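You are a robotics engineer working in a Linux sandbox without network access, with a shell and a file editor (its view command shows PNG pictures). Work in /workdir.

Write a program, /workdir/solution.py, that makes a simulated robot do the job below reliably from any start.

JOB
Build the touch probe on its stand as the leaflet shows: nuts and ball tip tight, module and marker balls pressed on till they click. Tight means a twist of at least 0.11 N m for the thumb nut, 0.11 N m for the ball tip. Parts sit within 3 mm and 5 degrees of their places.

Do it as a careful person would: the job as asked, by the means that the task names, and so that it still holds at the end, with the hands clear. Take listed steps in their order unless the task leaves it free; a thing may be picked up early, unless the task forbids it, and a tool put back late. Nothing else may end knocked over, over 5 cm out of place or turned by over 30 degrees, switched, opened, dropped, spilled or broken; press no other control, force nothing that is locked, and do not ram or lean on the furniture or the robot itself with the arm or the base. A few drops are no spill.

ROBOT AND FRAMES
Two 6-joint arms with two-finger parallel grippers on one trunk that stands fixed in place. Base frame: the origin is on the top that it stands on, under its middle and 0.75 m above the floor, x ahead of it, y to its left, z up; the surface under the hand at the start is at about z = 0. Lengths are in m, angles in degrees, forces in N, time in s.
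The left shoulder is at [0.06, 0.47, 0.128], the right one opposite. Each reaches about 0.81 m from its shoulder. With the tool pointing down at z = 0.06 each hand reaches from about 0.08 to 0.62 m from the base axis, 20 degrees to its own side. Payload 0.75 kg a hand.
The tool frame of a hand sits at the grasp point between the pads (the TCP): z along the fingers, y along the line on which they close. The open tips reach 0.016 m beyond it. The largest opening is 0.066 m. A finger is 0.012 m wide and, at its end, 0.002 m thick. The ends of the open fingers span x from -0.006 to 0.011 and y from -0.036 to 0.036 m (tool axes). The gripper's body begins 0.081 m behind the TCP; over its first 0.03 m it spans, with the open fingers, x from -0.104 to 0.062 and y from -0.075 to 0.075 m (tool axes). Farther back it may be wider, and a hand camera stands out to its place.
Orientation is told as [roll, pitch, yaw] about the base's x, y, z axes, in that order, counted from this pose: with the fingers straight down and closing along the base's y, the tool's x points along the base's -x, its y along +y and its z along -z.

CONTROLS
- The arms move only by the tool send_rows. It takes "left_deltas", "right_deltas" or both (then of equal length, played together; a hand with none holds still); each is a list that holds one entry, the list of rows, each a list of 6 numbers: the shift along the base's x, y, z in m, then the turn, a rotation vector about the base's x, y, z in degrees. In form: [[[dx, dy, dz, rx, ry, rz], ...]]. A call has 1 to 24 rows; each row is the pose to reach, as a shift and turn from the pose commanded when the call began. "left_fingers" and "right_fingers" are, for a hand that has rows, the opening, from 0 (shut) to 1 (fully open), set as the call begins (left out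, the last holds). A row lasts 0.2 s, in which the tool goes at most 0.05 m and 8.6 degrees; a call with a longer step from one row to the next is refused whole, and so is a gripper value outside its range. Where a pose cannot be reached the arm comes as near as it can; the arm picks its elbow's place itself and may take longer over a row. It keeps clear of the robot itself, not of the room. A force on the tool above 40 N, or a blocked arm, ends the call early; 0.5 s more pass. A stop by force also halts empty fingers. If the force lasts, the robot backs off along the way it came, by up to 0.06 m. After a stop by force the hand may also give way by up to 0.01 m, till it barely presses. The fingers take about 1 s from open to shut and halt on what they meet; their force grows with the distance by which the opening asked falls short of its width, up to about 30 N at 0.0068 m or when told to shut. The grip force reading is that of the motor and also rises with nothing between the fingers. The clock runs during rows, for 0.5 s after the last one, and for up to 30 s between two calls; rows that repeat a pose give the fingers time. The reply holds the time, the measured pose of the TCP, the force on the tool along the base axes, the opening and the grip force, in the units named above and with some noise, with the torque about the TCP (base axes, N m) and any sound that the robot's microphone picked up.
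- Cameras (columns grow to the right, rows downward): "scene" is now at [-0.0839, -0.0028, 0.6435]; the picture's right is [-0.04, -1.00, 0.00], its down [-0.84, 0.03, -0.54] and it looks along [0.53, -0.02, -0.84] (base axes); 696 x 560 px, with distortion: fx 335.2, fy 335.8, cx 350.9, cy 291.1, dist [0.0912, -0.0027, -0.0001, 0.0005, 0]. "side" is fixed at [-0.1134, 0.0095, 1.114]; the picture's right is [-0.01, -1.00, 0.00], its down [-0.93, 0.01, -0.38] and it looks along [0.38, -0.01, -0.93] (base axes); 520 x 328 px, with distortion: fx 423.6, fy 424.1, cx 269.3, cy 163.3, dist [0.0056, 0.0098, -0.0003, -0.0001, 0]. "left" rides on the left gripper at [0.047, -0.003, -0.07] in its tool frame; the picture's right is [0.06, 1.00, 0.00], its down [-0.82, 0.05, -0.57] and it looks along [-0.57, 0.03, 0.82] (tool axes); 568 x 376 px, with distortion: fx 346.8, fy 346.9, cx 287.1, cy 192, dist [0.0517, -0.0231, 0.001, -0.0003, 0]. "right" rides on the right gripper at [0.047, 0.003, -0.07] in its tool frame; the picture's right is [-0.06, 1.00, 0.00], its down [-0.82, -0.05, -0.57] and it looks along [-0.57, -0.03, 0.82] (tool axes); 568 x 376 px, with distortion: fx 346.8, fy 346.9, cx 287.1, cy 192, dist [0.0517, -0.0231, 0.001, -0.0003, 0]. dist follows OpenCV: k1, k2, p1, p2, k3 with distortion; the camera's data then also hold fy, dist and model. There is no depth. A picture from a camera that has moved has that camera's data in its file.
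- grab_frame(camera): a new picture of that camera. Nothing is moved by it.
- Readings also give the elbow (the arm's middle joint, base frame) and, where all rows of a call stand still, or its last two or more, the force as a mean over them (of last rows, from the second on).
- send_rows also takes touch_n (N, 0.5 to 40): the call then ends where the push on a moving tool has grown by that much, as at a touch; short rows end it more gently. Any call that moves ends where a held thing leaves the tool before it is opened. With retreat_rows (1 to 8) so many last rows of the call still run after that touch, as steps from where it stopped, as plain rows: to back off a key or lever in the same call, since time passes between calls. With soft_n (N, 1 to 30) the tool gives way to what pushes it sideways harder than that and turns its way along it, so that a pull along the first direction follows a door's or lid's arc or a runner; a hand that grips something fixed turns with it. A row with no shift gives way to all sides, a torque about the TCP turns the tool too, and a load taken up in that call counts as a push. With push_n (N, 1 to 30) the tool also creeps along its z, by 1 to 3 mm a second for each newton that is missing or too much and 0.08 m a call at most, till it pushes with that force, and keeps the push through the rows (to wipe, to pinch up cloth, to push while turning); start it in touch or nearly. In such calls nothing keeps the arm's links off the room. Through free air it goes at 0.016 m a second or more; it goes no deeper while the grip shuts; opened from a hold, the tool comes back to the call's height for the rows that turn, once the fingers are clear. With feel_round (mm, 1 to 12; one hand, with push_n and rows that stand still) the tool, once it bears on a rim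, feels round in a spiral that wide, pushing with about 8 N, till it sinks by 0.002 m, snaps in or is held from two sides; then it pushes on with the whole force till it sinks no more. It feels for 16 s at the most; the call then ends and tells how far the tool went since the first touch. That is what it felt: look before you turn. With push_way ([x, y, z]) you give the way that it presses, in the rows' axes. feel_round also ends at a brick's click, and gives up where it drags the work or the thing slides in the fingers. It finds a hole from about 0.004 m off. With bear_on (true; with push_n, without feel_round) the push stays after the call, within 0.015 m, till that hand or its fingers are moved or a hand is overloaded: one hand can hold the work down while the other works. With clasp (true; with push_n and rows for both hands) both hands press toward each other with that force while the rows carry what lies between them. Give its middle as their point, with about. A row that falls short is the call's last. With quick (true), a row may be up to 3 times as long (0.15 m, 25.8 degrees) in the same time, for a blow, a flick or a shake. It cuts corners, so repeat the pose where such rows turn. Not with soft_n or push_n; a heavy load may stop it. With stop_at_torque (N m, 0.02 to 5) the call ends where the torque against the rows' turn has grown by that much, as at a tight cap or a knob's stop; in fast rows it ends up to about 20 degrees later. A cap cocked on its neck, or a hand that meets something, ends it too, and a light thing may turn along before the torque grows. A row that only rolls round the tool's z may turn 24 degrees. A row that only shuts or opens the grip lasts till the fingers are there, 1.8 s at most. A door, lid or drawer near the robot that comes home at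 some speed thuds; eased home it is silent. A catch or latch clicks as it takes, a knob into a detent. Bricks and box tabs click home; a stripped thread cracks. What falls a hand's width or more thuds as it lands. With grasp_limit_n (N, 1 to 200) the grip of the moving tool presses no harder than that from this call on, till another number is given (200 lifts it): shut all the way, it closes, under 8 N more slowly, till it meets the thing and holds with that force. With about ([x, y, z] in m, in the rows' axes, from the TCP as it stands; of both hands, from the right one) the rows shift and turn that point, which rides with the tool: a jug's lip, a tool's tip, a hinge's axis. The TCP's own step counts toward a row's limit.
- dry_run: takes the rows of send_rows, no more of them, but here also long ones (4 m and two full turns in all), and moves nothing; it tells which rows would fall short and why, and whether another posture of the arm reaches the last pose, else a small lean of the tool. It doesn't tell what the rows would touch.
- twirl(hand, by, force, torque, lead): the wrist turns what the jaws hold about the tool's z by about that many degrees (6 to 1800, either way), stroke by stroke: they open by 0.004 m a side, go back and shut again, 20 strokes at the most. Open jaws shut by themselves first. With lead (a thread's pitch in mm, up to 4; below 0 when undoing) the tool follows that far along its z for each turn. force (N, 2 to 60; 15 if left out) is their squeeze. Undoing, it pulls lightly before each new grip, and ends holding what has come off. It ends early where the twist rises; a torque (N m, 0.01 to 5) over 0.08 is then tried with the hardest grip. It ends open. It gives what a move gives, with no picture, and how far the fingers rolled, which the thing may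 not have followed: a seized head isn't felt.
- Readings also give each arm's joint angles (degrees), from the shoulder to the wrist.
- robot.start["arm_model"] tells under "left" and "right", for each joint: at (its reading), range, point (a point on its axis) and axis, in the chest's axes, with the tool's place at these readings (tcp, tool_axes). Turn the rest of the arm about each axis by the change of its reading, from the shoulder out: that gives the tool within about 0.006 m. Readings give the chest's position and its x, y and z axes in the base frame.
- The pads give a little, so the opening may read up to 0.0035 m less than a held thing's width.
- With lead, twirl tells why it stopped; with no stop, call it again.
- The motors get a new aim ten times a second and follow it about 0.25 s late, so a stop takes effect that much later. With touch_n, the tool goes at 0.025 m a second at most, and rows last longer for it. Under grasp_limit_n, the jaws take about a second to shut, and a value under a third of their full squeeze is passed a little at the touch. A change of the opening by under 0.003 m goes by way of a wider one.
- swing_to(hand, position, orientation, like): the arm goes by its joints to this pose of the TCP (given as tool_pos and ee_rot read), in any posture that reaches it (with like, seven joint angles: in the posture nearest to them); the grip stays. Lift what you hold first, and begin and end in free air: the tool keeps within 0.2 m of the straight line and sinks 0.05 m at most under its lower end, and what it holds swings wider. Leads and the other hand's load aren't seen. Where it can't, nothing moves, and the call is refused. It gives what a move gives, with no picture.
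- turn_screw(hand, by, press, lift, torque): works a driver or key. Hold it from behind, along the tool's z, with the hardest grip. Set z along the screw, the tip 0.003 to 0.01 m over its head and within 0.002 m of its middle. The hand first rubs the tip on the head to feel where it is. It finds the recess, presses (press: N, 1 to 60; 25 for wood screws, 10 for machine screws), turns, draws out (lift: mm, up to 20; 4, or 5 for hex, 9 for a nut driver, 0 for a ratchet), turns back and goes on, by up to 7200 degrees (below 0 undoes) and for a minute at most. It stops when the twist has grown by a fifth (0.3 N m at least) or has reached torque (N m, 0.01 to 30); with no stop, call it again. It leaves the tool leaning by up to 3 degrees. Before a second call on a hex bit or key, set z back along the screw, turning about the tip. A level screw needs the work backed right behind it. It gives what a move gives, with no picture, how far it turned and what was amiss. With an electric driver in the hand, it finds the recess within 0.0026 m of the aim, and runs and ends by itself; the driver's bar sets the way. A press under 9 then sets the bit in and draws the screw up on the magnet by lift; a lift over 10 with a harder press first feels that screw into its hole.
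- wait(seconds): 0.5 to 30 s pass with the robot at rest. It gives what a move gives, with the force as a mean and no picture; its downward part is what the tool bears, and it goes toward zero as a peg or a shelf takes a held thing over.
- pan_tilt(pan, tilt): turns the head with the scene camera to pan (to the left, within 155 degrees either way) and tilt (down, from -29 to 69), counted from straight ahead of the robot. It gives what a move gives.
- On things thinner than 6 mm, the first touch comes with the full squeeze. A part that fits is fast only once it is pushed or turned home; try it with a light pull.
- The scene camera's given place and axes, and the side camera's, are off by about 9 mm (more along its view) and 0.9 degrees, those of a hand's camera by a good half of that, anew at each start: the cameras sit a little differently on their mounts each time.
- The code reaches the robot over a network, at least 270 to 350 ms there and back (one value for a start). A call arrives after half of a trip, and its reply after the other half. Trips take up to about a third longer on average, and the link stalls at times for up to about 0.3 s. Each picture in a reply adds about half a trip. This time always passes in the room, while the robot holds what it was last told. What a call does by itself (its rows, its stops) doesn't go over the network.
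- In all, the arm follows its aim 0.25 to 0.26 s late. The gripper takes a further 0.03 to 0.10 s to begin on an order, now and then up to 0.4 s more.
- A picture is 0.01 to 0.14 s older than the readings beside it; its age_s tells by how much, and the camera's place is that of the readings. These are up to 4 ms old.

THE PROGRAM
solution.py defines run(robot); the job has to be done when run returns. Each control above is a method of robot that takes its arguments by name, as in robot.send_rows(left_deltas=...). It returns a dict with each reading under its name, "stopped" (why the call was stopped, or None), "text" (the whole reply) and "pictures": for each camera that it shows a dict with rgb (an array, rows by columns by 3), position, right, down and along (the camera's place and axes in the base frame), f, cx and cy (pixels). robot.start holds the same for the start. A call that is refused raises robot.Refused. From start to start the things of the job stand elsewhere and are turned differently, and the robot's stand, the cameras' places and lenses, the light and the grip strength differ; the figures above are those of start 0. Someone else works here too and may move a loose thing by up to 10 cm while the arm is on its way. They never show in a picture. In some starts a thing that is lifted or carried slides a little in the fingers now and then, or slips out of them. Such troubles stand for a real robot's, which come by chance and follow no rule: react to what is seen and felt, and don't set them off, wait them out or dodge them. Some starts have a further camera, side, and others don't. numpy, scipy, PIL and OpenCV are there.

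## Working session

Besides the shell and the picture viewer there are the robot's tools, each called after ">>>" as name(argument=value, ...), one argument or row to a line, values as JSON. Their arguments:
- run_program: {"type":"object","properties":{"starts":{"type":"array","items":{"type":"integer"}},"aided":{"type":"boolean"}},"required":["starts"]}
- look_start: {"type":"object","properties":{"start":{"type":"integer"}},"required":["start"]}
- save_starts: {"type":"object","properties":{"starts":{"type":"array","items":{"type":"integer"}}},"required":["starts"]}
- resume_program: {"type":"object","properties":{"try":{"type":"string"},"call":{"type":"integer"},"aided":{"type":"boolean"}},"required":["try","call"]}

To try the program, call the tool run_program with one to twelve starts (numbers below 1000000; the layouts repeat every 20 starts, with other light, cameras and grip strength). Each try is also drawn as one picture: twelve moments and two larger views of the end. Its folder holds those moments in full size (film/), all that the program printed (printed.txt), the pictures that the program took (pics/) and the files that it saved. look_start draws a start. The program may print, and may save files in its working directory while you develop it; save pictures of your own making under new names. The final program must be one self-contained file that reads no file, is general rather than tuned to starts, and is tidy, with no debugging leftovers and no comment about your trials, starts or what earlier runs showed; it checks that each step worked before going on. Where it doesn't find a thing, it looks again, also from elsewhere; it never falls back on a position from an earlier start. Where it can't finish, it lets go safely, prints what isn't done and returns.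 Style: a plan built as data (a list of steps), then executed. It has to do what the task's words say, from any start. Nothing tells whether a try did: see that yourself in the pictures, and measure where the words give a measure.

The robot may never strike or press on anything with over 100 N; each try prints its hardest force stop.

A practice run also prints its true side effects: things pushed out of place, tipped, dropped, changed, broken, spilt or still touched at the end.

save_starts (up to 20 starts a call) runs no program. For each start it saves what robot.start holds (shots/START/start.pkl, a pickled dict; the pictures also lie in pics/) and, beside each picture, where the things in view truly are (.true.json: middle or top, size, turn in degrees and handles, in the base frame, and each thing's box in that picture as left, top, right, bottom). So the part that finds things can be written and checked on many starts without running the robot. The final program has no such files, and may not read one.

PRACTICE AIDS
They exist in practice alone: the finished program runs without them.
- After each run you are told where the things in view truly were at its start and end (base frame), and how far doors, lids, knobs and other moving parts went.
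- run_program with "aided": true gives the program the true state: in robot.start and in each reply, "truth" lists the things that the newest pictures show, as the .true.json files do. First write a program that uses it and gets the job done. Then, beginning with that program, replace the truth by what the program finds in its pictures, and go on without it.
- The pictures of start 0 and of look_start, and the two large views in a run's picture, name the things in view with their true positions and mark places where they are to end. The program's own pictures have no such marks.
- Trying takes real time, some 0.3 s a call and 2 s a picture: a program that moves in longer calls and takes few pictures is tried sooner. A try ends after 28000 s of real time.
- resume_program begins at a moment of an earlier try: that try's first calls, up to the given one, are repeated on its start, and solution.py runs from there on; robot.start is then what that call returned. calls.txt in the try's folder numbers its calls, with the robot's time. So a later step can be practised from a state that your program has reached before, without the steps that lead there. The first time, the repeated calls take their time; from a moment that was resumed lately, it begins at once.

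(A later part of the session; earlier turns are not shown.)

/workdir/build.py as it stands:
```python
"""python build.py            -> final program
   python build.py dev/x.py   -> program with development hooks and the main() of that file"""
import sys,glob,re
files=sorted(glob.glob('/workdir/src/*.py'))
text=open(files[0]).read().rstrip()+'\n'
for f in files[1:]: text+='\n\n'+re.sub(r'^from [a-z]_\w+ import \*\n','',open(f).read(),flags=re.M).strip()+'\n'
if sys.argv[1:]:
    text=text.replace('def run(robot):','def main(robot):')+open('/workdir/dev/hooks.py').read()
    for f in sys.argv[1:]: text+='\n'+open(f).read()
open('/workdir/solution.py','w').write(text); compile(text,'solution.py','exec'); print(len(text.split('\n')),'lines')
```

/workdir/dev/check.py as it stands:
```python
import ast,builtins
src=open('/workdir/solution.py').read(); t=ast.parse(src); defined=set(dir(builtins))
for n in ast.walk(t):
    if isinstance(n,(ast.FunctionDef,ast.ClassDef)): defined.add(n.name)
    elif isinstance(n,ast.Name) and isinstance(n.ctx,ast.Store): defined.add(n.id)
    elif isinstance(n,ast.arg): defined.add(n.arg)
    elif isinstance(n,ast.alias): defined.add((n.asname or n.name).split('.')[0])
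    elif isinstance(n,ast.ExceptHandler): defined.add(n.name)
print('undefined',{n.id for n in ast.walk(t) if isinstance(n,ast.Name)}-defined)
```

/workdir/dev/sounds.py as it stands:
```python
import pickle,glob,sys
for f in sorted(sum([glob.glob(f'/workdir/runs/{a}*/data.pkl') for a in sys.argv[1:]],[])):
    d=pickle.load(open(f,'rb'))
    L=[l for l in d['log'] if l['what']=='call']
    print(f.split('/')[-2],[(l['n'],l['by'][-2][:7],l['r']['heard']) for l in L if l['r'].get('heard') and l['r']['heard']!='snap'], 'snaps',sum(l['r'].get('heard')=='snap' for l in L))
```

```bash
cd /workdir && python build.py && python dev/check.py; wc -l solution.py; python dev/sounds.py 036; sed -n '/step 19/,$p' runs/036_start227/notes.txt | cut -c1-220 | head -150
```

```text
2197 lines
undefined set()
2196 solution.py
036_start221 [(286, 'set_fin', 'thud'), (1166, 'set_fin', 'thud'), (1373, 'set_fin', 'thud')] snaps 4
036_start224 [(217, 'set_fin', 'thud'), (549, 'set_fin', 'thud'), (1019, 'set_fin', 'thud'), (1173, 'set_fin', 'thud')] snaps 4
036_start227 [(536, 'set_fin', 'thud'), (729, 'set_fin', 'thud')] snaps 1
036_start228 [(358, 'set_fin', 'thud'), (646, 'set_fin', 'thud'), (1091, 'set_fin', 'thud'), (1148, 'set_fin', 'thud'), (1383, 'set_fin', 'thud')] snaps 1
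036_start230 [(598, 'set_fin', 'thud'), (1259, 'set_fin', 'thud'), (1312, 'set_fin', 'thud'), (1366, 'set_fin', 'thud')] snaps 4
036_start233 [(581, 'set_fin', 'thud, thud'), (1116, 'set_fin', 'thud'), (1150, 'set_fin', 'thud'), (1284, 'set_fin', 'thud'), (1343, 'set_fin', 'thud'), (1403, 'set_fin', 'thud')] snaps 4
989 ==== step 19 build_in ball tip
989 plan_grasp tip cost 4.2 right open 36 lean 0
993 judge tip [ 347.15 -593.19   22.62] tilt 0 score 0.56 views 2 true (array([ 348., -591.,   24.]), 0, -2.0)
993 plan_grasp tip cost 4.2 right open 36 lean 0
1000 pick_up True opening 21.2 grip-plan [ 0.61  0.   -0.8   0.07 -0.05 -0.02]
1001 ! FALL over [333. -54. 179.]
1003 ! !Mishap  ['lost']
1005 ==== step 19 build_in ball tip
1007 sight_assembly 0.79 [-0.96  0.32  0.35  0.09] stand [331.5 -52.4   0.1   0.    0. ] host [-0.1   0.08 -0.   -0.    0.   -0.08] now [ 0.5   0.28 -0.14 -0.04 59.88]
1009 arrivals []
1022 look_around (array([333.21, -53.87, 202.86]), 18)
1022 ==== step 19 build_in ball tip
1025 sight_assembly 0.78 [-0.46 -0.33 -0.39  0.1 ] stand [331.1 -52.7  -0.3   0.    0.1] host [-0.25 -0.06  0.    0.   -0.    0.09] now [ 0.25  0.22 -0.14 -0.04 59.97]
1025 plan_grasp tip cost 4.5 right open 36 lean 0
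1030 judge tip [332.49 -52.7   89.15] tilt 0 score 0.17 views 2 true (array([330., -60., 166.]), 28, 144.0)
1030 judge ball [338.72 -55.5   72.19] tilt 81 score 0.22 views 2 true (array([199., -17.,  12.]), 0, 153.0)
1030 ==== step 19 build_in ball tip
1032 sight_assembly 0.79 [ 0.64  0.19  0.21 -0.07] stand [331.7 -52.5  -0.    0.    0. ] host [-0.09  0.1  -0.   -0.   -0.   -0.12] now [ 0.16  0.32 -0.14 -0.04 59.84]
1034 arrivals []
1047 look_around (array([331.35, -60.14, 169.73]), 18)
1047 ==== step 19 build_in ball tip
1049 sight_assembly 0.8 [0.44 0.03 0.08 0.08] stand [332.1 -52.5   0.    0.    0.1] host [-0.05  0.09 -0.   -0.   -0.    0.02] now [ 0.11  0.41 -0.14 -0.04 59.86]
1049 plan_grasp tip cost inf
1054 judge tip [247.35 263.11  22.24] tilt 31 score 0.20 views 2 true (array([330., -60., 166.]), 28, 144.0)
1054 judge ball [255.18 257.22   3.45] tilt 86 score 0.28 views 2 true (array([199., -17.,  12.]), 0, 153.0)
1054 ==== step 19 build_in ball tip
1056 sight_assembly 0.75 [ 0.06 -0.44 -0.58  0.04] stand [332.2 -52.9  -0.6   0.    0.2] host [ 0.07 -0.04 -0.   -0.    0.    0.08] now [ 0.18  0.37 -0.14 -0.04 59.94]
1058 arrivals []
1066 look_around (array([249.42, 246.75,  10.12]), 18)
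1066 ==== step 19 build_in ball tip
1069 sight_assembly 0.79 [ 0.03  0.26  0.13 -0.09] stand [332.2 -52.6  -0.4   0.    0.1] host [ 0.06 -0.05 -0.   -0.    0.    0.09] now [ 0.24  0.31 -0.14 -0.04 60.03]
1069 plan_grasp tip cost inf
1075 judge tip [207.74  -7.81  25.78] tilt 30 score 0.26 views 2 true (array([330., -60., 166.]), 28, 144.0)
1075 judge ball [211.62 -11.63   2.89] tilt 82 score 0.18 views 2 true (array([199., -17.,  12.]), 0, 153.0)
1075 ==== step 19 build_in ball tip
1078 sight_assembly 0.79 [-0.5   0.11  0.63 -0.02] stand [331.7 -52.5   0.2   0.    0.1] host [-0.11  0.12 -0.   -0.   -0.   -0.08] now [ 0.13  0.43 -0.14 -0.03 59.95]
1080 arrivals []
1088 look_around (array([220.  ,  -4.11,  22.12]), 18)
1088 ==== step 19 build_in ball tip
1090 sight_assembly 0.78 [ 0.51 -0.21 -0.16 -0.06] stand [332.2 -52.7   0.    0.   -0. ] host [ 0.11 -0.06 -0.   -0.    0.    0.03] now [ 0.24  0.37 -0.14 -0.03 59.98]
1090 plan_grasp tip cost 124.1 right open 36 lean 20
1095 judge tip [374.88 -54.13  16.61] tilt 92 score 0.28 views 2 true (array([330., -60., 166.]), 28, 144.0)
1095 judge ball [390.3  -65.18  21.22] tilt 87 score 0.18 views 2 true (array([199., -17.,  12.]), 0, 153.0)
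1095 ==== step 19 build_in ball tip
1098 sight_assembly 0.77 [-0.09 -0.39 -0.75  0.15] stand [332.2 -53.1  -0.7   0.    0.1] host [ 0.05 -0.03 -0.    0.    0.    0.  ] now [ 0.29  0.35 -0.14 -0.03 59.98]
1100 arrivals [[441.0, -679.0, 0.0]]
1108 look_around (array([ 441., -679.,    0.]), 18)
1108 find_tumbled (1, array([314.2, -84.4,  73.3,   0. ,   0.1]), np.float64(0.8008479971333853))
1122 look_around (array([385.18, -71.97,  78.44]), 18)
1122 ==== step 19 build_in ball tip
1125 sight_assembly 0.79 [ 0.05  0.49  0.42 -0.12] stand [332.2 -52.6  -0.3   0.    0. ] host [ 0.02 -0.02 -0.   -0.    0.   -0.02] now [ 0.31  0.33 -0.14 -0.03 59.96]
1125 plan_grasp tip cost inf
1129 judge tip [336.41 -86.05  84.49] tilt 30 score 0.25 views 2 true (array([330., -60., 166.]), 28, 144.0)
1129 judge ball [347.41 -67.45  76.4 ] tilt 78 score 0.20 views 2 true (array([199., -17.,  12.]), 0, 153.0)
1129 ==== step 19 build_in ball tip
1131 sight_assembly 0.78 [-0.38  0.16  0.22 -0.01] stand [331.8 -52.5  -0.1   0.    0. ] host [-0.02  0.01 -0.   -0.    0.   -0.07] now [ 0.29  0.34 -0.14 -0.03 59.89]
1133 arrivals []
1146 look_around (array([343.63, -68.15,  96.81]), 18)
1146 ==== step 19 build_in ball tip
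1148 sight_assembly 0.78 [0.34 0.09 0.01 0.02] stand [332.2 -52.4  -0.    0.    0. ] host [ 0.04 -0.01 -0.   -0.    0.    0.01] now [ 0.33  0.33 -0.14 -0.03 59.9 ]
1148 plan_grasp tip cost inf
1152 judge tip [ 342.97 -555.2    23.35] tilt 39 score 0.28 views 2 true (array([330., -60., 166.]), 28, 144.0)
1152 judge ball [ 337.52 -529.2     3.98] tilt 81 score 0.24 views 2 true (array([199., -17.,  12.]), 0, 153.0)
1152 ==== step 19 build_in ball tip
1154 sight_assembly 0.77 [-0.17 -0.23  0.07  0.01] stand [332.  -52.6   0.    0.    0. ] host [-0.09  0.04 -0.   -0.    0.   -0.09] now [ 0.24  0.37 -0.15 -0.03 59.81]
1156 arrivals []
1164 look_around (array([ 331.77, -529.31,   14.12]), 18)
1164 ==== step 19 build_in ball tip
1167 sight_assembly 0.78 [-0.47 -0.54 -0.25  0.03] stand [331.5 -53.2  -0.2   0.    0.1] host [-0.15 -0.09 -0.    0.   -0.    0.13] now [ 0.09  0.29 -0.15 -0.03 59.94]
1167 plan_grasp tip cost inf
1172 judge tip [ 227.26 -411.39   14.2 ] tilt 91 score 0.31 views 2 true (array([330., -60., 166.]), 28, 144.0)
1172 judge ball [ 243.84 -412.95   13.21] tilt 80 score 0.31 views 2 true (array([199., -17.,  12.]), 0, 153.0)
1172 ==== step 19 build_in ball tip
1174 sight_assembly 0.8 [0.21 0.54 0.59 0.02] stand [331.7 -52.6   0.4   0.    0.1] host [-0.05  0.12 -0.   -0.   -0.   -0.02] now [ 0.04  0.41 -0.15 -0.03 59.92]
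1176 arrivals []
1184 look_around (array([ 232.86, -410.69,   14.12]), 18)
1184 ==== step 19 build_in ball tip
1187 sight_assembly 0.77 [ 0.39 -0.39 -0.61 -0.03] stand [332.1 -53.   -0.3   0.    0.1] host [ 0.08 -0.04 -0.    0.    0.    0.05] now [ 0.12  0.37 -0.15 -0.03 59.98]
1187 plan_grasp tip cost inf
1193 judge tip [  89.4  -573.26    5.66] tilt 96 score 0.26 views 2 true (array([330., -60., 166.]), 28, 144.0)
1193 judge ball [ 100.03 -566.53   11.21] tilt 0 score 0.17 views 2 true (array([199., -17.,  12.]), 0, 153.0)
1193 ==== step 19 build_in ball tip
1197 sight_assembly 0.79 [-0.57  0.08  0.01 -0.1 ] stand [331.6 -52.9  -0.2   0.   -0. ] host [-0.08 -0.09 -0.   -0.    0.    0.08] now [ 0.04  0.28 -0.15 -0.02 60.05]
1199 arrivals [[429.0, -679.0, 0.0]]
1207 look_around (array([ 429., -679.,    0.]), 18)
1207 find_tumbled (1, array([313.5, -84.1,  73.8,   0. ,  -0. ]), np.float64(0.8008479971333853))
1215 look_around (array([ 100.31, -563.92,   23.6 ]), 18)
1215 ==== step 19 build_in ball tip
1218 sight_assembly 0.78 [ 0.78  0.37 -0.02  0.07] stand [332.3 -52.6  -0.3   0.    0. ] host [ 0.16  0.04 -0.   -0.    0.    0.01] now [ 0.2   0.32 -0.15 -0.02 60.06]
1220 arrivals [[439.0, -679.0, 0.0]]
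1228 look_around (array([ 439., -679.,    0.]), 18)
1228 find_tumbled (1, array([314.4, -83.7,  73.7,   0. ,   0. ]), np.float64(0.8008479971333853))
1300 find_obstacles [('leaflet', 0.4, array([231.4, 349.7,  -0.4])), ('carton', 0.47, array([294.7, -70.7,  -0.8])), ('bottle', 0.64, array([ 291.7, -463.2,    0. ])), ('block', 0.71, array([ 291.9, -314.7,    6.9]))]
1300 survey 19
1300 ==== step 19 build_in ball tip
1302 sight_assembly 0.76 [-0.11 -0.24 -0.07  0.01] stand [332.2 -52.8  -0.3   0.    0.1] host [ 0.12 -0.01 -0.   -0.    0.    0.07] now [ 0.32  0.31 -0.15 -0.02 60.13]
1302 plan_grasp tip cost inf
1306 judge tip [247.47 304.42  17.63] tilt 59 score 0.22 views 2 true (array([326., -59., 166.]), 29, 132.0)
1306 judge ball [247.53 310.17  15.31] tilt 87 score 0.25 views 2 true (array([199., -17.,  12.]), 0, 153.0)
1306 ==== step 19 build_in ball tip
1309 sight_assembly 0.78 [-0.64  0.26  0.6  -0.14] stand [331.6 -52.5   0.3   0.   -0.1] host [-0.11  0.15 -0.   -0.    0.   -0.19] now [ 0.2   0.46 -0.15 -0.02 59.93]
1311 arrivals []
1319 look_around (array([236.69, 315.71,   6.12]), 18)
1319 ==== step 19 build_in ball tip
1322 sight_assembly 0.79 [ 0.47 -0.   -0.33  0.1 ] stand [332.1 -52.5  -0.1   0.    0. ] host [ 0.01 -0.   -0.   -0.    0.   -0.05] now [ 0.21  0.46 -0.15 -0.02 59.88]
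1324 arrivals []
1395 find_obstacles [('leaflet', 0.45, array([234.7, 349.6,  -0.3])), ('carton', 0.41, array([296.5, -76.3,  -0.3])), ('bottle', 0.75, array([ 295.7, -465.9,    0. ])), ('block', 0.73, array([ 292.7, -315.1,    7. ]))]
1395 survey 19
```

```bash
cd /workdir && sed -n '/step 18/,$p' runs/036_start228/notes.txt | cut -c1-200 | head -220
```

```text
1044 ==== step 18 build_in marker star
1044 plan_grasp star cost 4.7 left open 27 lean 0
1048 judge star [487.74 238.11  12.85] tilt 7 score 0.63 views 2 true (array([465., 235.,  14.]), 8, -82.0)
1048 plan_grasp star cost 5.1 left open 27 lean 0
1055 pick_up True opening 11.6 grip-plan [ 0.37  0.   -0.02  0.08  0.15 -0.09]
1057 sight_load 0.65 [ 1.52  0.11 -1.08 -0.29  0.72  0.45]
1061 sight_assembly 0.67 [-0.56  0.07 -0.65 -0.02] stand [341.1  49.9  -0.9   0.   -0.7] host [ 0.1  -0.13 -0.    0.   -0.   -0.01] now [ 0.08 -0.23  0.15 -0.18 -0.12]
1065 sight_load 0.68 [ 0.19 -0.13 -0.37  0.44  0.16 -0.11]
1068 sink to 3.0 at 1.7 miss [0.02 0.4 ] askew [-0.   0.   0.2] F [-0.7  3.5  0.9]
1070 sink to -3.0 at 1.2 miss [-0.15  0.41] askew [0.1 0.1 0.3] F [ 2.  -0.7 11.8]
1070 insert True
1074 sight_assembly 0.76 [ 1.13 -0.25  0.13 -0.13] stand [342.3  49.6  -0.7   0.   -0.8] host [-0.24  0.22  0.   -0.   -0.   -0.01] now [-0.16 -0.01  0.15 -0.18 -0.13]
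1074 seated 0.5 0.65 [ 0.2 -0.8  0.5  0.3 -0.1  0.2] true (array([336.,  38., 138.]), 0, 29.0)
1076 ==== step 19 build_in ball tip
1076 plan_grasp tip cost 7.3 right open 36 lean 20
1080 judge tip [ 516.02 -346.79   33.1 ] tilt 0 score 0.53 views 2 true (array([ 508., -346.,   32.]), 0, 167.0)
1080 judge ball [ 515.72 -347.21   16.29] tilt 89 score 0.34 views 2 true (array([ 465., -328.,   20.]), 0, 119.0)
1080 plan_grasp tip cost 7.0 right open 36 lean 20
1089 pick_up True opening 20.9 grip-plan [-0.01  0.   -0.76 -0.08  0.27  0.2 ]
1090 ! FALL way [437. -41. 150.]
1092 ! !Mishap  ['lost']
1094 ==== step 19 build_in ball tip
1097 sight_assembly 0.7 [ 0.13 -0.74  0.53  0.1 ] stand [342.4  48.9  -0.2   0.   -0.7] host [ 0.21 -0.14 -0.    0.    0.   -0.11] now [-0.13 -0.29  0.04 -0.24 59.76]
1099 arrivals [[419.0, -62.0, 0.0]]
1107 look_around (array([419., -62.,   0.]), 18)
1107 find_tumbled (0, array([430.8, -51. ,  12.3,  93. ,  13.8]), np.float32(0.4945638))
1107 ==== step 19 build_in ball tip
1109 sight_assembly 0.83 [-0.71  0.75  0.    0.  ] stand [341.7  49.7  -0.2   0.   -0.7] host [ 0.05 -0.09  0.   -0.    0.   -0.09] now [-0.08 -0.38  0.04 -0.24 59.67]
1109 plan_grasp tip cost inf
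1113 judge tip [422.71 -73.95   9.73] tilt 94 score 0.48 views 2 true (array([412., -73.,  10.]), 96, 139.0)
1113 judge ball [429.36 -69.37   6.37] tilt 86 score 0.28 views 2 true (array([ 465., -328.,   20.]), 0, 119.0)
1113 plan_grasp tip cost inf
1113 plan_grasp tip cost inf
1113 plan_grasp tip cost 839.5 left open 61.2 lean 90
1113 plan_grasp tip cost 15.3 right open 36 lean 50
1113 plan_grasp tip cost 12.5 right open 61.2 lean 90
1121 pick_up True opening 20.9 grip-plan [ 0.13  0.   -1.07 -0.19 -0.13  0.65]
1125 sight_load 0.78 [-0.09  0.07  0.1   0.15 -0.12 -0.31]
1129 sink to -4.0 at -0.2 miss [-2.17 -0.25] askew [-0.1 -0.1  0.2] F [-1.8 -5.1  6.7]
1131 set_down [160.    7.2   0.    0.  -45. ]
1131 ==== step 19 build_in ball tip
1133 sight_assembly 0.83 [-0.16  0.06 -0.06  0.03] stand [341.5  49.7  -0.3   0.   -0.7] host [ 0.09 -0.07  0.    0.    0.   -0.11] now [ 0.01 -0.45  0.04 -0.24 59.56]
1133 plan_grasp tip cost 5.4 left open 36 lean 0
1138 judge tip [162.86   6.33  23.92] tilt 0 score 0.48 views 2 true (array([152.,   7.,  24.]), 0, 117.0)
1138 judge ball [163.77   6.02   8.16] tilt 83 score 0.28 views 2 true (array([ 465., -328.,   20.]), 0, 119.0)
1138 plan_grasp tip cost 5.4 left open 36 lean 0
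1146 pick_up True opening 21.0 grip-plan [-0.09  0.   -1.49 -0.03 -0.01  0.17]
1147 ! FALL over [341.  52. 179.]
1149 ! !Mishap  ['lost']
1151 ==== step 19 build_in ball tip
1153 sight_assembly 0.72 [ 0.6  -0.46 -0.29  0.12] stand [342.1  49.3  -0.5   0.   -0.5] host [ 0.14 -0.1  -0.   -0.    0.    0.09] now [ 0.15 -0.55  0.04 -0.24 59.65]
1155 arrivals [[318.0, 141.0, 0.0]]
1168 look_around (array([318., 141.,   0.]), 18)
1168 find_tumbled (0, array([ 324.6,  152.3,   15.6,   77.3, -126.5]), np.float32(0.41343874))
1168 ==== step 19 build_in ball tip
1171 sight_assembly 0.75 [-0.38 -0.51  0.42 -0.01] stand [341.8  48.8  -0.1   0.   -0.5] host [-0.   -0.09 -0.    0.    0.    0.11] now [ 0.15 -0.64  0.04 -0.24 59.76]
1171 plan_grasp tip cost 9515.7 right open 36 lean 20
1175 judge tip [326.   128.03  17.98] tilt 72 score 0.48 views 2 true (array([316., 127.,  17.]), 72, -179.0)
1175 judge ball [321.53 144.09  11.69] tilt 0 score 0.26 views 2 true (array([ 465., -328.,   20.]), 0, 119.0)
1175 plan_grasp tip cost 7731.5 left open 36 lean 20
1175 plan_grasp tip cost 246.3 left open 29 lean 60
1175 plan_grasp tip cost 10.6 left open 54.2 lean 90
1175 plan_grasp tip cost 250.4 right open 29 lean 60
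1175 plan_grasp tip cost inf
1181 ! !Mishap  ['the held thing left the tool; ']
1185 ==== step 19 build_in ball tip
1188 sight_assembly 0.84 [-0.31  0.73 -0.07 -0.1 ] stand [341.4  49.5  -0.2   0.   -0.6] host [-0.01  0.06 -0.    0.    0.   -0.18] now [ 0.14 -0.58  0.04 -0.24 59.58]
1188 plan_grasp tip cost 7648.7 right open 36 lean 20
1193 judge tip [343.6  146.92  11.37] tilt 95 score 0.30 views 2 true (array([364., 144.,  10.]), 96, 58.0)
1193 judge ball [331.7  117.44  21.11] tilt 13 score 0.14 views 2 true (array([ 465., -328.,   20.]), 0, 119.0)
1193 ==== step 19 build_in ball tip
1195 sight_assembly 0.74 [ 0.6  -0.3  -0.13  0.12] stand [342.   49.2  -0.3   0.   -0.5] host [ 0.1  -0.05 -0.    0.    0.    0.09] now [ 0.24 -0.63  0.04 -0.24 59.67]
1197 arrivals [[361.0, 145.0, 0.0]]
1210 look_around (array([361., 145.,   0.]), 18)
1210 find_tumbled (0, array([355.8, 159.5,  14.3,  95.5,  69.8]), np.float32(0.4407673))
1210 ==== step 19 build_in ball tip
1213 sight_assembly 0.76 [-0.57  0.02  0.15 -0.16] stand [341.5  49.2  -0.2   0.   -0.7] host [ 0.   -0.06  0.   -0.   -0.    0.03] now [ 0.24 -0.69  0.04 -0.24 59.71]
1213 plan_grasp tip cost inf
1217 judge tip [374.69 144.54   8.71] tilt 96 score 0.50 views 2 true (array([364., 144.,  10.]), 96, 58.0)
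1217 judge ball [385.29 136.49   6.26] tilt 81 score 0.29 views 2 true (array([ 465., -328.,   20.]), 0, 119.0)
1217 plan_grasp tip cost inf
1217 plan_grasp tip cost 17.8 left open 36 lean 60
1217 plan_grasp tip cost 9.4 left open 61.2 lean 90
1217 plan_grasp tip cost 8319.4 right open 29 lean 60
1217 plan_grasp tip cost 4293.6 right open 29 lean 90
1225 pick_up True opening 20.3 grip-plan [-0.7   0.    0.42 -0.13  0.04  0.17]
1228 sight_load 0.65 [ 2.03  0.15 -0.87  0.12 -0.66 -0.35]
1233 sink to -4.0 at -0.2 miss [ 0.15 -0.26] askew [-0.4  0.3  0.2] F [-2.8  0.4  9.1]
1235 set_down [ 275.8  210.1    2.3   12.  -134.7]
1235 ==== step 19 build_in ball tip
1237 sight_assembly 0.58 [ 0.29  0.21 -0.37 -0.03] stand [341.8  49.4  -0.5   0.   -0.7] host [-0. -0.  0. -0.  0. -0.] now [ 0.24 -0.69  0.04 -0.24 59.71]
1237 plan_grasp tip cost 4.5 left open 36 lean 0
1241 judge tip [276.24 209.91  23.71] tilt 0 score 0.58 views 2 true (array([267., 209.,  24.]), 0, 102.0)
1241 plan_grasp tip cost 4.5 left open 36 lean 0
1249 pick_up True opening 20.9 grip-plan [ 0.48  0.    0.25 -0.09  0.19  0.18]
1252 sight_load 0.63 [ 0.39 -0.12  0.62  0.12  0.24 -0.  ]
1252 sight_assembly 0.44 [0.2  0.12 0.43 0.45] stand [342.   49.5  -0.1   0.   -0.3] host [-0.  0. -0. -0. -0.  0.] now [ 0.24 -0.69  0.04 -0.24 59.71]
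1254 sink to 6.7 at 10.6 miss [-1.93 -0.76] askew [0.3 0.2 0. ] F [ 2.3 -3.3 11.4]
1256 sink to 6.7 at 9.0 miss [0.78 0.03] askew [ 0.2  0.2 -0.1] F [ 0.  -0.3  6.7]
1257 sink to 6.7 at 10.6 miss [-0.68  1.08] askew [ 0.3  0.3 -0.1] F [ 2.7 -2.9 11.6]
1259 sight_load 0.63 [ 0.08  0.04  0.09 -0.01  0.24  0.  ]
1259 sight_assembly 0.46 [ 0.15 -0.05 -0.28 -0.06] stand [342.1  49.5  -0.4   0.   -0.3] host [ 0. -0. -0.  0.  0. -0.] now [ 0.24 -0.69  0.04 -0.24 59.71]
1262 sink to 6.7 at 9.3 miss [0.89 0.31] askew [0.2 0.2 0.3] F [-0.5  0.4  7.3]
1265 sink to 6.7 at 4.2 miss [-0.16 -1.15] askew [-0. -0. -0.] F [ 1.  -1.1  7. ]
1265 sink to 1.4 at 4.2 miss [-0.16 -1.15] askew [-0. -0. -0.] F [ 1.  -1.1  7. ]
1265 insert True
1269 sight_assembly 0.58 [-0.28  0.42  0.25 -0.24] stand [341.8  49.9  -0.2   0.   -0.6] host [-0.  0.  0.  0.  0. -0.] now [ 0.24 -0.69  0.04 -0.24 59.71]
1269 seated 4.1 0.68 [ 0.1  0.   4.1  0.1 -0.2 -0. ] true (array([331.,  49., 167.]), 0, 101.0)
1272 sight_assembly 0.4 [0. 0. 0. 0.] stand [341.8  49.9  -0.2   0.   -0.6] host [0. 0. 0. 0. 0. 0.] now [ 0.24 -0.69  0.04 -0.24 59.71]
1296 sight_assembly 0.38 [0. 0. 0. 0.] stand [341.8  49.9  -0.2   0.   -0.6] host [0. 0. 0. 0. 0. 0.] now [ 0.24 -0.69  0.04 -0.24 59.71]
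1310 sight_assembly 0.5 [ 0.1   0.18  0.16 -0.23] stand [341.9  50.1   0.    0.   -0.8] host [ 0.  0.  0. -0. -0.  0.] now [ 0.24 -0.69  0.04 -0.24 59.71]
1310 seated 0.3 0.65 [-0.1 -0.1  0.3  0.2 -0.   0. ] true (array([331.,  49., 162.]), 0, 55.0)
1310 screw (np.True_, False)
1310 ==== step 20 tighten ball tip
1313 sight_assembly 0.52 [-0.13  0.18 -0.17  0.22] stand [341.8  50.3  -0.2   0.   -0.6] host [-0. -0.  0.  0.  0. -0.] now [ 0.24 -0.69  0.04 -0.24 59.71]
1325 sight_assembly 0.5 [ 0.33 -0.29 -0.18 -0.18] stand [342.1  50.   -0.3   0.   -0.7] host [ 0.  0. -0. -0.  0.  0.] now [ 0.24 -0.69  0.04 -0.24 59.71]
1325 seated 0.2 0.76 [-0.1  0.   0.2  0.3  0.1  0. ] true (array([331.,  49., 162.]), 0, -49.0)
1325 screw (np.True_, True)
1325 ==== step 21 build_in marker ball
1325 plan_grasp ball cost inf
1330 judge ball [ 474.85 -329.1    17.94] tilt 0 score 0.65 views 2 true (array([ 465., -328.,   20.]), 0, 119.0)
1330 plan_grasp ball cost inf
1330 plan_grasp ball cost inf
1330 plan_grasp ball cost 8.9 right open 30 lean 0
1339 pick_up False opening 29.7 
1339 ==== step 21 build_in marker ball
1342 sight_assembly 0.59 [-0.43 -0.51 -0.11  0.02] stand [341.7  49.5  -0.4   0.   -0.7] host [ 0. -0. -0. -0. -0.  0.] now [ 0.24 -0.69  0.04 -0.24 59.71]
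1342 plan_grasp ball cost inf
1347 judge ball [ 475.01 -329.2    17.67] tilt 0 score 0.65 views 2 true (array([ 465., -329.,   20.]), 0, 92.0)
1347 plan_grasp ball cost inf
1347 plan_grasp ball cost inf
1347 plan_grasp ball cost 9.0 right open 30 lean 0
1355 pick_up True opening 12.5 grip-plan [-1.74  0.   -2.3   0.25 -0.37 -0.07]
1358 sight_load 0.83 [ 0.7  -0.56 -4.52  1.88  0.83  1.4 ]
1363 sink to -4.0 at 0.0 miss [ 0.51 -0.06] askew [ 0.1  0.  -0.2] F [-0.6 -1.7  9.9]
1365 set_down [160.   -0.4   0.    0.    0. ]
1365 ==== step 21 build_in marker ball
1368 sight_assembly 0.59 [-0.23  0.19  0.14  0.05] stand [341.5  49.7  -0.3   0.   -0.7] host [-0.  0.  0. -0.  0. -0.] now [ 0.24 -0.69  0.04 -0.24 59.71]
1368 plan_grasp ball cost 4.9 left open 30 lean 0
1374 judge ball [160.22  -1.53  11.15] tilt 2 score 0.57 views 2 true (array([149.,  -1.,  12.]), 0, 91.0)
1374 plan_grasp ball cost 4.8 left open 30 lean 0
1381 pick_up True opening 14.4 grip-plan [-0.99  0.   -0.75 -0.08 -0.23  0.12]
1382 ! FALL way [160.  -0. 175.]
1384 ! !Mishap  ['lost']
1386 ==== step 21 build_in marker ball
1389 sight_assembly 0.67 [0.06 0.15 0.31 0.12] stand [341.5  49.8   0.    0.   -0.6] host [ 0.  0.  0.  0.  0. -0.] now [ 0.24 -0.69  0.04 -0.24 59.71]
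1391 arrivals [[215.0, 33.0, 0.0], [493.0, -342.0, 0.0]]
1399 look_around (array([215.,  33.,   0.]), 18)
1399 find_tumbled (0, array([219.6,  29.1,  10.4, 177.3,  14.5]), np.float32(0.53712976))
1399 ==== step 21 build_in marker ball
1401 sight_assembly 0.59 [ 0.26 -0.26 -0.43 -0.17] stand [341.8  49.5  -0.4   0.   -0.7] host [ 0. -0. -0. -0.  0.  0.] now [ 0.24 -0.69  0.04 -0.24 59.71]
1401 plan_grasp ball cost inf
1405 judge ball [212.93  25.39   8.11] tilt 81 score 0.51 views 2 true (array([202.,  25.,   7.]), 81, 115.0)
1405 plan_grasp ball cost inf
1405 plan_grasp ball cost 9.4 left open 30 lean 50
1405 plan_grasp ball cost 13.0 left open 30 lean 70
1405 plan_grasp ball cost 13.1 right open 30 lean 50
1405 plan_grasp ball cost 17.2 right open 30 lean 70
1413 pick_up True opening 13.8 grip-plan [-0.96  0.    0.53 -0.21  0.13 -0.52]
1416 sight_load 0.65 [-0.22  0.69 -0.78 -1.29 -0.01 -1.76]
1419 sink to -4.0 at -0.5 miss [ 0.94 -0.63] askew [-0.4 -0.3 -0. ] F [-1.2  3.6  5.8]
1421 set_down [180.   65.8   0.    0.   60. ]
1421 ==== step 21 build_in marker ball
1424 sight_assembly 0.69 [-0.24  0.09  0.35  0.08] stand [341.5  49.6  -0.1   0.   -0.6] host [ 0. -0.  0. -0. -0. -0.] now [ 0.24 -0.69  0.04 -0.24 59.71]
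1424 plan_grasp ball cost 4.2 left open 30 lean 0
1429 judge ball [179.93  63.82  10.63] tilt 0 score 0.61 views 2 true (array([169.,  65.,  12.]), 0, 150.0)
1429 plan_grasp ball cost 4.2 left open 30 lean 0
1437 pick_up True opening 13.7 grip-plan [-0.02  0.   -0.95  0.03 -0.09 -0.31]
1440 sight_load 0.8 [ 1.2  -0.27 -0.51  0.74  0.19  0.01]
1440 sight_assembly 0.61 [-0.08 -0.06 -0.1   0.17] stand [341.5  49.6  -0.2   0.   -0.5] host [-0.  0. -0. -0. -0.  0.] now [ 0.24 -0.69  0.04 -0.24 59.71]
1443 sink to 2.5 at 1.3 miss [0.35 0.96] askew [0.  0.1 0.2] F [ 3.  -3.7  3. ]
1444 sink to -2.0 at 0.1 miss [0.45 1.16] askew [0.  0.1 0.2] F [ 3.3 -3.   8.9]
1446 click_home False
1448 sight_load 0.8 [ 0.05 -0.01 -0.15 -0.04 -0.13 -0.06]
1448 sight_assembly 0.62 [ 0.02  0.26 -0.16 -0.  ] stand [341.5  49.8  -0.3   0.   -0.5] host [ 0. -0. -0. -0.  0. -0.] now [ 0.24 -0.69  0.04 -0.24 59.71]
1450 sink to 2.5 at 2.4 miss [-1.01 -0.24] askew [-0.   0.1 -0.3] F [-1.   0.8  0.7]
1452 sink to -2.0 at 0.4 miss [-1.   -0.25] askew [-0.   0.1 -0.3] F [ 1.2 -0.8 11.8]
1453 click_home False
1455 sight_load 0.81 [-0.05 -0.02 -0.01  0.13 -0.18  0.  ]
1455 sight_assembly 0.62 [ 0.13 -0.14 -0.01  0.03] stand [341.6  49.7  -0.3   0.   -0.4] host [ 0.  0.  0. -0.  0. -0.] now [ 0.24 -0.69  0.04 -0.24 59.71]
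1458 sink to 2.5 at 0.6 miss [0.11 0.38] askew [ 0.3  0.2 -0.3] F [ 2.3 -2.   2.8]
1459 sink to -2.0 at 0.4 miss [0.11 0.38] askew [ 0.3  0.2 -0.3] F [0.7 0.1 7.3]
1462 click_home False
1464 sight_load 0.77 [-0.01  0.    0.02  0.09 -0.01  0.05]
1464 sight_assembly 0.61 [-0.13  0.19  0.26  0.02] stand [341.5  49.9  -0.1   0.   -0.4] host [ 0.  0.  0. -0. -0. -0.] now [ 0.24 -0.69  0.04 -0.24 59.71]
1467 sink to 2.5 at 0.2 miss [-0.81 -1.5 ] askew [-0.2 -0.2 -0. ] F [-4.1  6.3  1.8]
1469 sink to -2.0 at -0.0 miss [-0.84 -1.45] askew [-0.1 -0.1 -0. ] F [-1.2  1.7 13.4]
1470 click_home False
1472 sight_load 0.82 [ 0.03  0.01 -0.08 -0.04 -0.01 -0.01]
1472 sight_assembly 0.62 [ 0.1  -0.13 -0.07 -0.01] stand [341.6  49.7  -0.2   0.   -0.4] host [-0.  0. -0.  0.  0.  0.] now [ 0.24 -0.69  0.04 -0.24 59.71]
1475 sink to 2.5 at 1.9 miss [0.28 2.21] askew [ 0.1  0.2 -0.2] F [ 1.  -1.2  2.3]
1476 sink to -2.0 at 0.3 miss [-0.05  2.05] askew [ 0.2  0.3 -0.2] F [ 1.6 -3.8 10.4]
1479 click_home False
1481 sight_load 0.81 [-0.02 -0.03  0.01  0.08 -0.04 -0.04]
1481 sight_assembly 0.6 [ 0.16 -0.09  0.02  0.01] stand [341.7  49.6  -0.1   0.   -0.4] host [ 0. -0.  0. -0.  0. -0.] now [ 0.24 -0.69  0.04 -0.24 59.71]
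1484 sink to 2.5 at 0.2 miss [-0.1   0.06] askew [-0.   0.1 -0.1] F [ 1.2 -1.3  5.8]
1484 sink to -2.0 at 0.2 miss [-0.1   0.06] askew [-0.   0.1 -0.1] F [ 1.2 -1.3  5.8]
1487 click_home False
1489 sight_load 0.82 [ 0.04 -0.03 -0.07  0.07  0.1  -0.04]
1489 sight_assembly 0.61 [-0.1   0.02  0.07 -0.02] stand [341.6  49.7  -0.1   0.   -0.4] host [-0.  0.  0.  0. -0.  0.] now [ 0.24 -0.69  0.04 -0.24 59.71]
1492 sink to 2.5 at 5.8 miss [-0.31  0.84] askew [0.2 0.4 0. ] F [-0.4 -0.8 10.5]
1492 sink to -2.0 at 5.8 miss [-0.31  0.84] askew [0.2 0.4 0. ] F [-0.4 -0.8 10.5]
1494 click_home False
1496 sight_load 0.83 [-0.02 -0.02  0.06  0.14 -0.01  0.03]
1496 sight_assembly 0.61 [ 0.03 -0.07 -0.02 -0.01] stand [341.7  49.6  -0.1   0.   -0.5] host [ 0.  0.  0. -0.  0. -0.] now [ 0.24 -0.69  0.04 -0.24 59.71]
1498 sink to 2.5 at 1.9 miss [-0.53 -0.13] askew [ 0.2  0.2 -0. ] F [ 0.2 -1.1  1.8]
1499 sink to -2.0 at 0.4 miss [-0.53 -0.03] askew [ 0.2  0.2 -0. ] F [ 1.8 -1.8  6.5]
1502 click_home False
1504 sight_load 0.82 [ 0.02 -0.06 -0.03  0.2   0.03 -0.08]
1504 sight_assembly 0.61 [ 0.12  0.28 -0.07  0.04] stand [341.8  49.9  -0.1   0.   -0.4] host [-0. -0. -0.  0. -0. -0.] now [ 0.24 -0.69  0.04 -0.24 59.71]
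1506 sink to 2.5 at 1.8 miss [-1.81  0.79] askew [0.2 0.2 0. ] F [ 1.1 -0.8  1.5]
1507 sink to -2.0 at 0.1 miss [-1.51  0.38] askew [0.2 0.2 0.1] F [ 2.9 -3.3 10.9]
1509 click_home False
1509 insert False
1513 sight_load 0.86 [-0.15  0.02  0.37  0.11 -0.17  8.39]
1516 sink to -4.0 at -0.2 miss [-0.68  1.27] askew [ 0.1 -0.1 -0. ] F [0.2 0.2 9. ]
1518 set_down [300.  192.3   0.    0.   60. ]
1518 ==== step 21 build_in marker ball
1520 sight_assembly 0.61 [-0.33 -0.55  0.3  -0.11] stand [341.5  49.3   0.2   0.   -0.5] host [ 0. -0. -0. -0.  0.  0.] now [ 0.24 -0.69  0.04 -0.24 59.71]
1520 plan_grasp ball cost 3.9 left open 30 lean 0
```

```bash
cd /workdir && cat src/k_place.py
```

```text
from j_grasp import *

# ---------------------------------------------------------------- putting in place

SEEN = 0.4  # the share of a thing's edges that has to fit
CLEARANCE = 22.0  # the height over its entry from which a part is lined up


@dataclass(eq=False)
class Seat:
    kind: Kind
    host: Kind  # the part that bears it
    pose: np.ndarray  # its place in the host's frame
    entry: float  # the height over that place at which it begins to go in
    rest: float = 0  # the height at which it comes to rest before it is fastened
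    press: float = 0  # for a catch, the force up to which it is pressed
    stroke: float = 0  # for a thread, the angle by which the hand has room to turn it at a time

    @property
    def lowest(self):
        """The height at which the hand lets go of the part."""
        return 0 if self.press else self.rest


def carrying(arm, goal, height):
    """The tool pose that has the held part at a height over a goal."""
    return shift(z=height) @ goal @ inv(arm.grip)


def sight_load(arm, picture):
    """Measures how the part sits in the hand; tells whether it showed."""
    def outline(pose):
        return picture.trace(Thing(kind, pose)).weights.sum() + 3

    def fit(slip):
        slid, doubt = about(pad, axes @ slip) @ expected, np.diag(play ** 2 + np.abs(slip) * 0.7)
        motion, _, share = picture.fit([Thing(kind, slid)], axes @ doubt @ axes.T, reach=9, pivot=pad)
        evidence = 0.15 + (share - 0.15) * min(outline(motion @ slid) / outline(expected), 1.1)
        return evidence - 0.04 * np.clip(norm(slip / play) - 1.5, 0, 28) ** 0.5, motion @ slid

    kind, expected, fits = arm.load.kind, load_pose(arm), []
    pad, axes, play = moved(arm.pose, PAD), np.kron(np.eye(2), arm.pose[:3, :3]), np.r_[1.2, 0.4, 1.4, kind.play]
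    slight = 1.8 * play * np.r_[[np.zeros(6)], np.eye(6), -np.eye(6)]
    gross = [np.r_[-drop * arm.pose[2, :3], lean * Y] for drop in (0, 5, 9, 15, 22, 30) for lean in range(-40, 41, 10)]
    for slips in (slight, gross):
        fits += map(fit, slips)
        arm.load.score, pose = max(fits, key=lambda found: found[0])
        if arm.load.score > SURE + 0.12:
            break
    if arm.load.score > LIKELY:
        arm.grip = inv(arm.pose) @ pose
    load_pose(arm)
    return arm.load.score > LIKELY


def sight_assembly(world, picture, seat, others=()):
    """Moves the stand with all that is on it, and then a seat's host, to where the picture has them."""
    def fit(start, slack, reach):
        guesses = [Thing(one.kind, start @ one.pose) for one in things]
        doubt = doubts([slack, slack, 0.7], 0.1, slack / 2)
        change, _, fitting = picture.fit(guesses, doubt, others, reach, moved(start, pivot))
        return fitting, change @ start

    def around(pose, reach, twist):
        turns = [pose @ spun(2, yaw) for yaw in range(-twist, twist + 1, 4)]
        return [guess.pose for guess in matches(STAND, turns, [picture], reach, others=others)[:3]]

    pivot, stand, host = world.place(seat, seat.entry)[:3, 3], world.stand, world.host(seat)
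    things = [part for part in world.assembly if part not in others]
    fits = [fit(np.eye(4), slack, reach) for slack, reach in ((1, 5), (3, 14), (6, 28))]
    if max(share for share, _ in fits) < SURE + 0.05:
        rough = around(stand.pose, 0.35 * norm(picture.eye - pivot), 32)
        fits += [fit(pose @ inv(stand.pose), 3, 12) for pose in rough + around(rough[0], 35, 12)]
    stand.score, motion = next(one for one in fits if one[0] > max(share for share, _ in fits) - 0.06)
    if stand.score < SEEN:
        return False
    for thing in things:
        thing.pose = motion @ thing.pose
    if host is not stand:
        play, _, share = picture.fit([host], doubts([0.4, 0.4, 0.02], 0.6 if host.kind is PLATE else 0.02, 0.8),
                                     [*things, *others], 6, host.pose[:3, 3])
        host.pose = play @ host.pose if share > LIKELY else host.pose
    level = about(pivot, np.r_[moved(motion, pivot) - pivot, rotvec(motion) * Z])
    for thing in things:
        thing.pose = level @ inv(motion) @ thing.pose
    return True


def in_place(world, part, seat):
    """Whether a part is in its seat, or on the thread that leads there."""
    home = Thing(part.kind, world.place(seat))
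    askew = min(norm(rotvec(inv(home.pose @ turned) @ part.pose)) for turned in symmetries(part.kind))
    offset = part.middle - home.middle
    return norm(offset[:2]) < 2.5 and offset[2] < seat.lowest + 2.2 and askew < 13


def sight_seated(world, arm, part, seat):
    """Looks at a part from the side; tells whether it is in its place."""
    pose = close_view(world, arm, part, arm.yaw, -10 if part.kind.bulky else -20)
    picture = arm.look() if pose is None else world.look_from(arm, pose)
    sight_assembly(world, picture, seat, [part])
    fits = []
    for height in np.arange(0, min(seat.entry, 12) + 1.5, 1.5):
        guess = Thing(part.kind, world.place(seat, height))
        motion, _, share = picture.fit([guess], doubts([0.2, 0.2, 1], 0.5, 1),
                                       [other for other in world.assembly if other is not part], reach=5)
        fits.append((share, motion @ guess.pose))
    part.score, part.pose = max(fits, key=lambda fit: fit[0])
    return part.score > SEEN and in_place(world, part, seat)


def steady_tilts(kind):
    return [lean for lean in (0, 12, 22, 30, 50) if lean <= kind.steady]


def free_places(world, arm, part, tilts):
    """Poses, each with a cost, in which to set a part down on a level spot with room round it.

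    A part that is laid on its side had best point at the arm.
    """
    shape, others = part.kind.shape, [thing for thing in world.parts + world.fixtures if thing is not part]
    spots = np.array(list(itertools.product(range(160, 410, 20), range(-380, 381, 20), [0]))) + world.whim(10) * Y
    bother = norm(spots - part.middle) / 300
    bother += (shape.size + 60 - np.min([other.distance(spots + 12 * Z) for other in others], 0)).clip(0) / 8
    for user in (arm, world.nearest_arm(world.stand.middle)):
        bother += ((np.abs(norm(spots - user.linkage.shoulder) - 390) - 50).clip(0) / 45) ** 2
    for board in world.boards:
        inside = np.abs(moved(inv(board.pose), spots)[:, :2]).max(1) - BOARD.shape.corners[:, 0].max()
        bother += 10 * (np.abs(inside) < shape.radius + 15)
    inward = arm.linkage.shoulder - spots
    return [(bother[i] + (lean if lean < 60 else angle_between(pose[:3, 2], inward[i]) / 2) / 6, pose)
            for i in np.argsort(bother)[[0, 6]] for lean in tilts
            for pose in resting_poses(world, part.kind, spots[i], [lean], 30)[::1 + 4 * part.kind.bulky]]


def set_down(world, arm, goal):
    """Sets the held part down on the table."""
    world.travel(arm, carrying(arm, goal, 50))
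    arm.land(carrying(arm, goal, 35))
    if sight_load(arm, arm.look()) and awkwardness(world, arm, carrying(arm, goal, 0), arm.opening, arm.load) < 30:
        arm.land(carrying(arm, goal, 5))
    sink(arm, goal, -4, stride=6)
    let_go(arm, arm.opening + 16)


def put_aside(world, arm):
    """Sets the held part down wherever there is room, upright if that can be done."""
    goals = [(cost + tilt(goal) / 15, goal) for cost, goal in free_places(world, arm, arm.load, (0, 12, 30, 50, 90))]
    set_down(world, arm, best_put(world, arm.load, Grasp(0, arm.grip, arm.opening, arm), goals, HOVER).goal)


def look_past(world, arm, seat):
    """Sights the assembly from beside it, as the held part hides it from above."""
    def outlook(offset):
        shown = [picture.trace(Thing(part.kind, shift(*-offset) @ part.pose), [arm.load]).weights.sum()
                 for part in (world.stand, world.host(seat))]
        return shown[0] * shown[1] / (20 + awkwardness(world, arm, shift(*offset) @ start, arm.opening, arm.load, 0))

    picture, start = arm.look(), arm.pose
    load_pose(arm)
    offsets = [distance * way for distance in (60, 90, 120) for way in heading(np.arange(0, 360, 30))]
    world.travel(arm, shift(*max(offsets, key=outlook)) @ start)
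    picture = arm.look()
    load_pose(arm)
    seen = sight_assembly(world, picture, seat, [arm.load])
    world.travel(arm, shift(z=10) @ start)
    return seen


def line_up(world, arm, seat, turned):
    """Holds the part over its place and measures where both are; tells whether it can go in from there."""
    def over(height):
        return carrying(arm, world.place(seat) @ turned, height)

    part = arm.load
    if part.kind.bulky:
        arm.land(over(seat.entry + CLEARANCE + 10))
        if not look_past(world, arm, seat):
            return False
        arm.land(over(seat.entry + CLEARANCE + 10))
    arm.land(over(seat.entry + CLEARANCE))
    picture = arm.look()
    if not (sight_load(arm, picture) and (part.kind.bulky or sight_assembly(world, picture, seat, [part]))):
        return False
    if awkwardness(world, arm, over(seat.lowest + 1.5), arm.opening, part, seat.entry - seat.lowest) > 20:
        return False
    arm.land(over(seat.entry + 7))
    return True


def click_home(arm, force):
    """Presses the held part down ever harder, up to a force; tells whether it clicked."""
    for _ in range(8):
        if arm.clicked or arm.push > force:
            break
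        arm.press(arm.grip[:3, 3], 3.5)
    if arm.push > TOUCH:
        arm.relax(LANDING_LAG)
    return arm.clicked


def insert(world, arm, seat, turned):
    """Lowers the held part into its place, in some tries; tells whether it went in."""
    world.travel(arm, carrying(arm, world.place(seat) @ turned, seat.entry + CLEARANCE + 12 + 10 * seat.kind.bulky))
    inside = max(seat.entry - 4, (seat.entry + seat.rest) / 2 + 1)
    if seat.kind.bulky and not sight_load(arm, arm.look()):
        return False
    for attempt in range(9):
        if (attempt % 3 == 0 or seat.press) and not line_up(world, arm, seat, turned):
            return False
        goal = shift(*(0.6 * heading(137.5 * attempt) * max(attempt - 1, 0) ** 0.5)) @ world.place(seat) @ turned
        arm.land(carrying(arm, goal, seat.entry - 4), free=False)
        if sink(arm, goal, inside - 2) < inside + 1.5 * bool(seat.press):
            sink(arm, goal, seat.rest - 3)
            if not seat.press or click_home(arm, seat.press):
                return True
    return False
```

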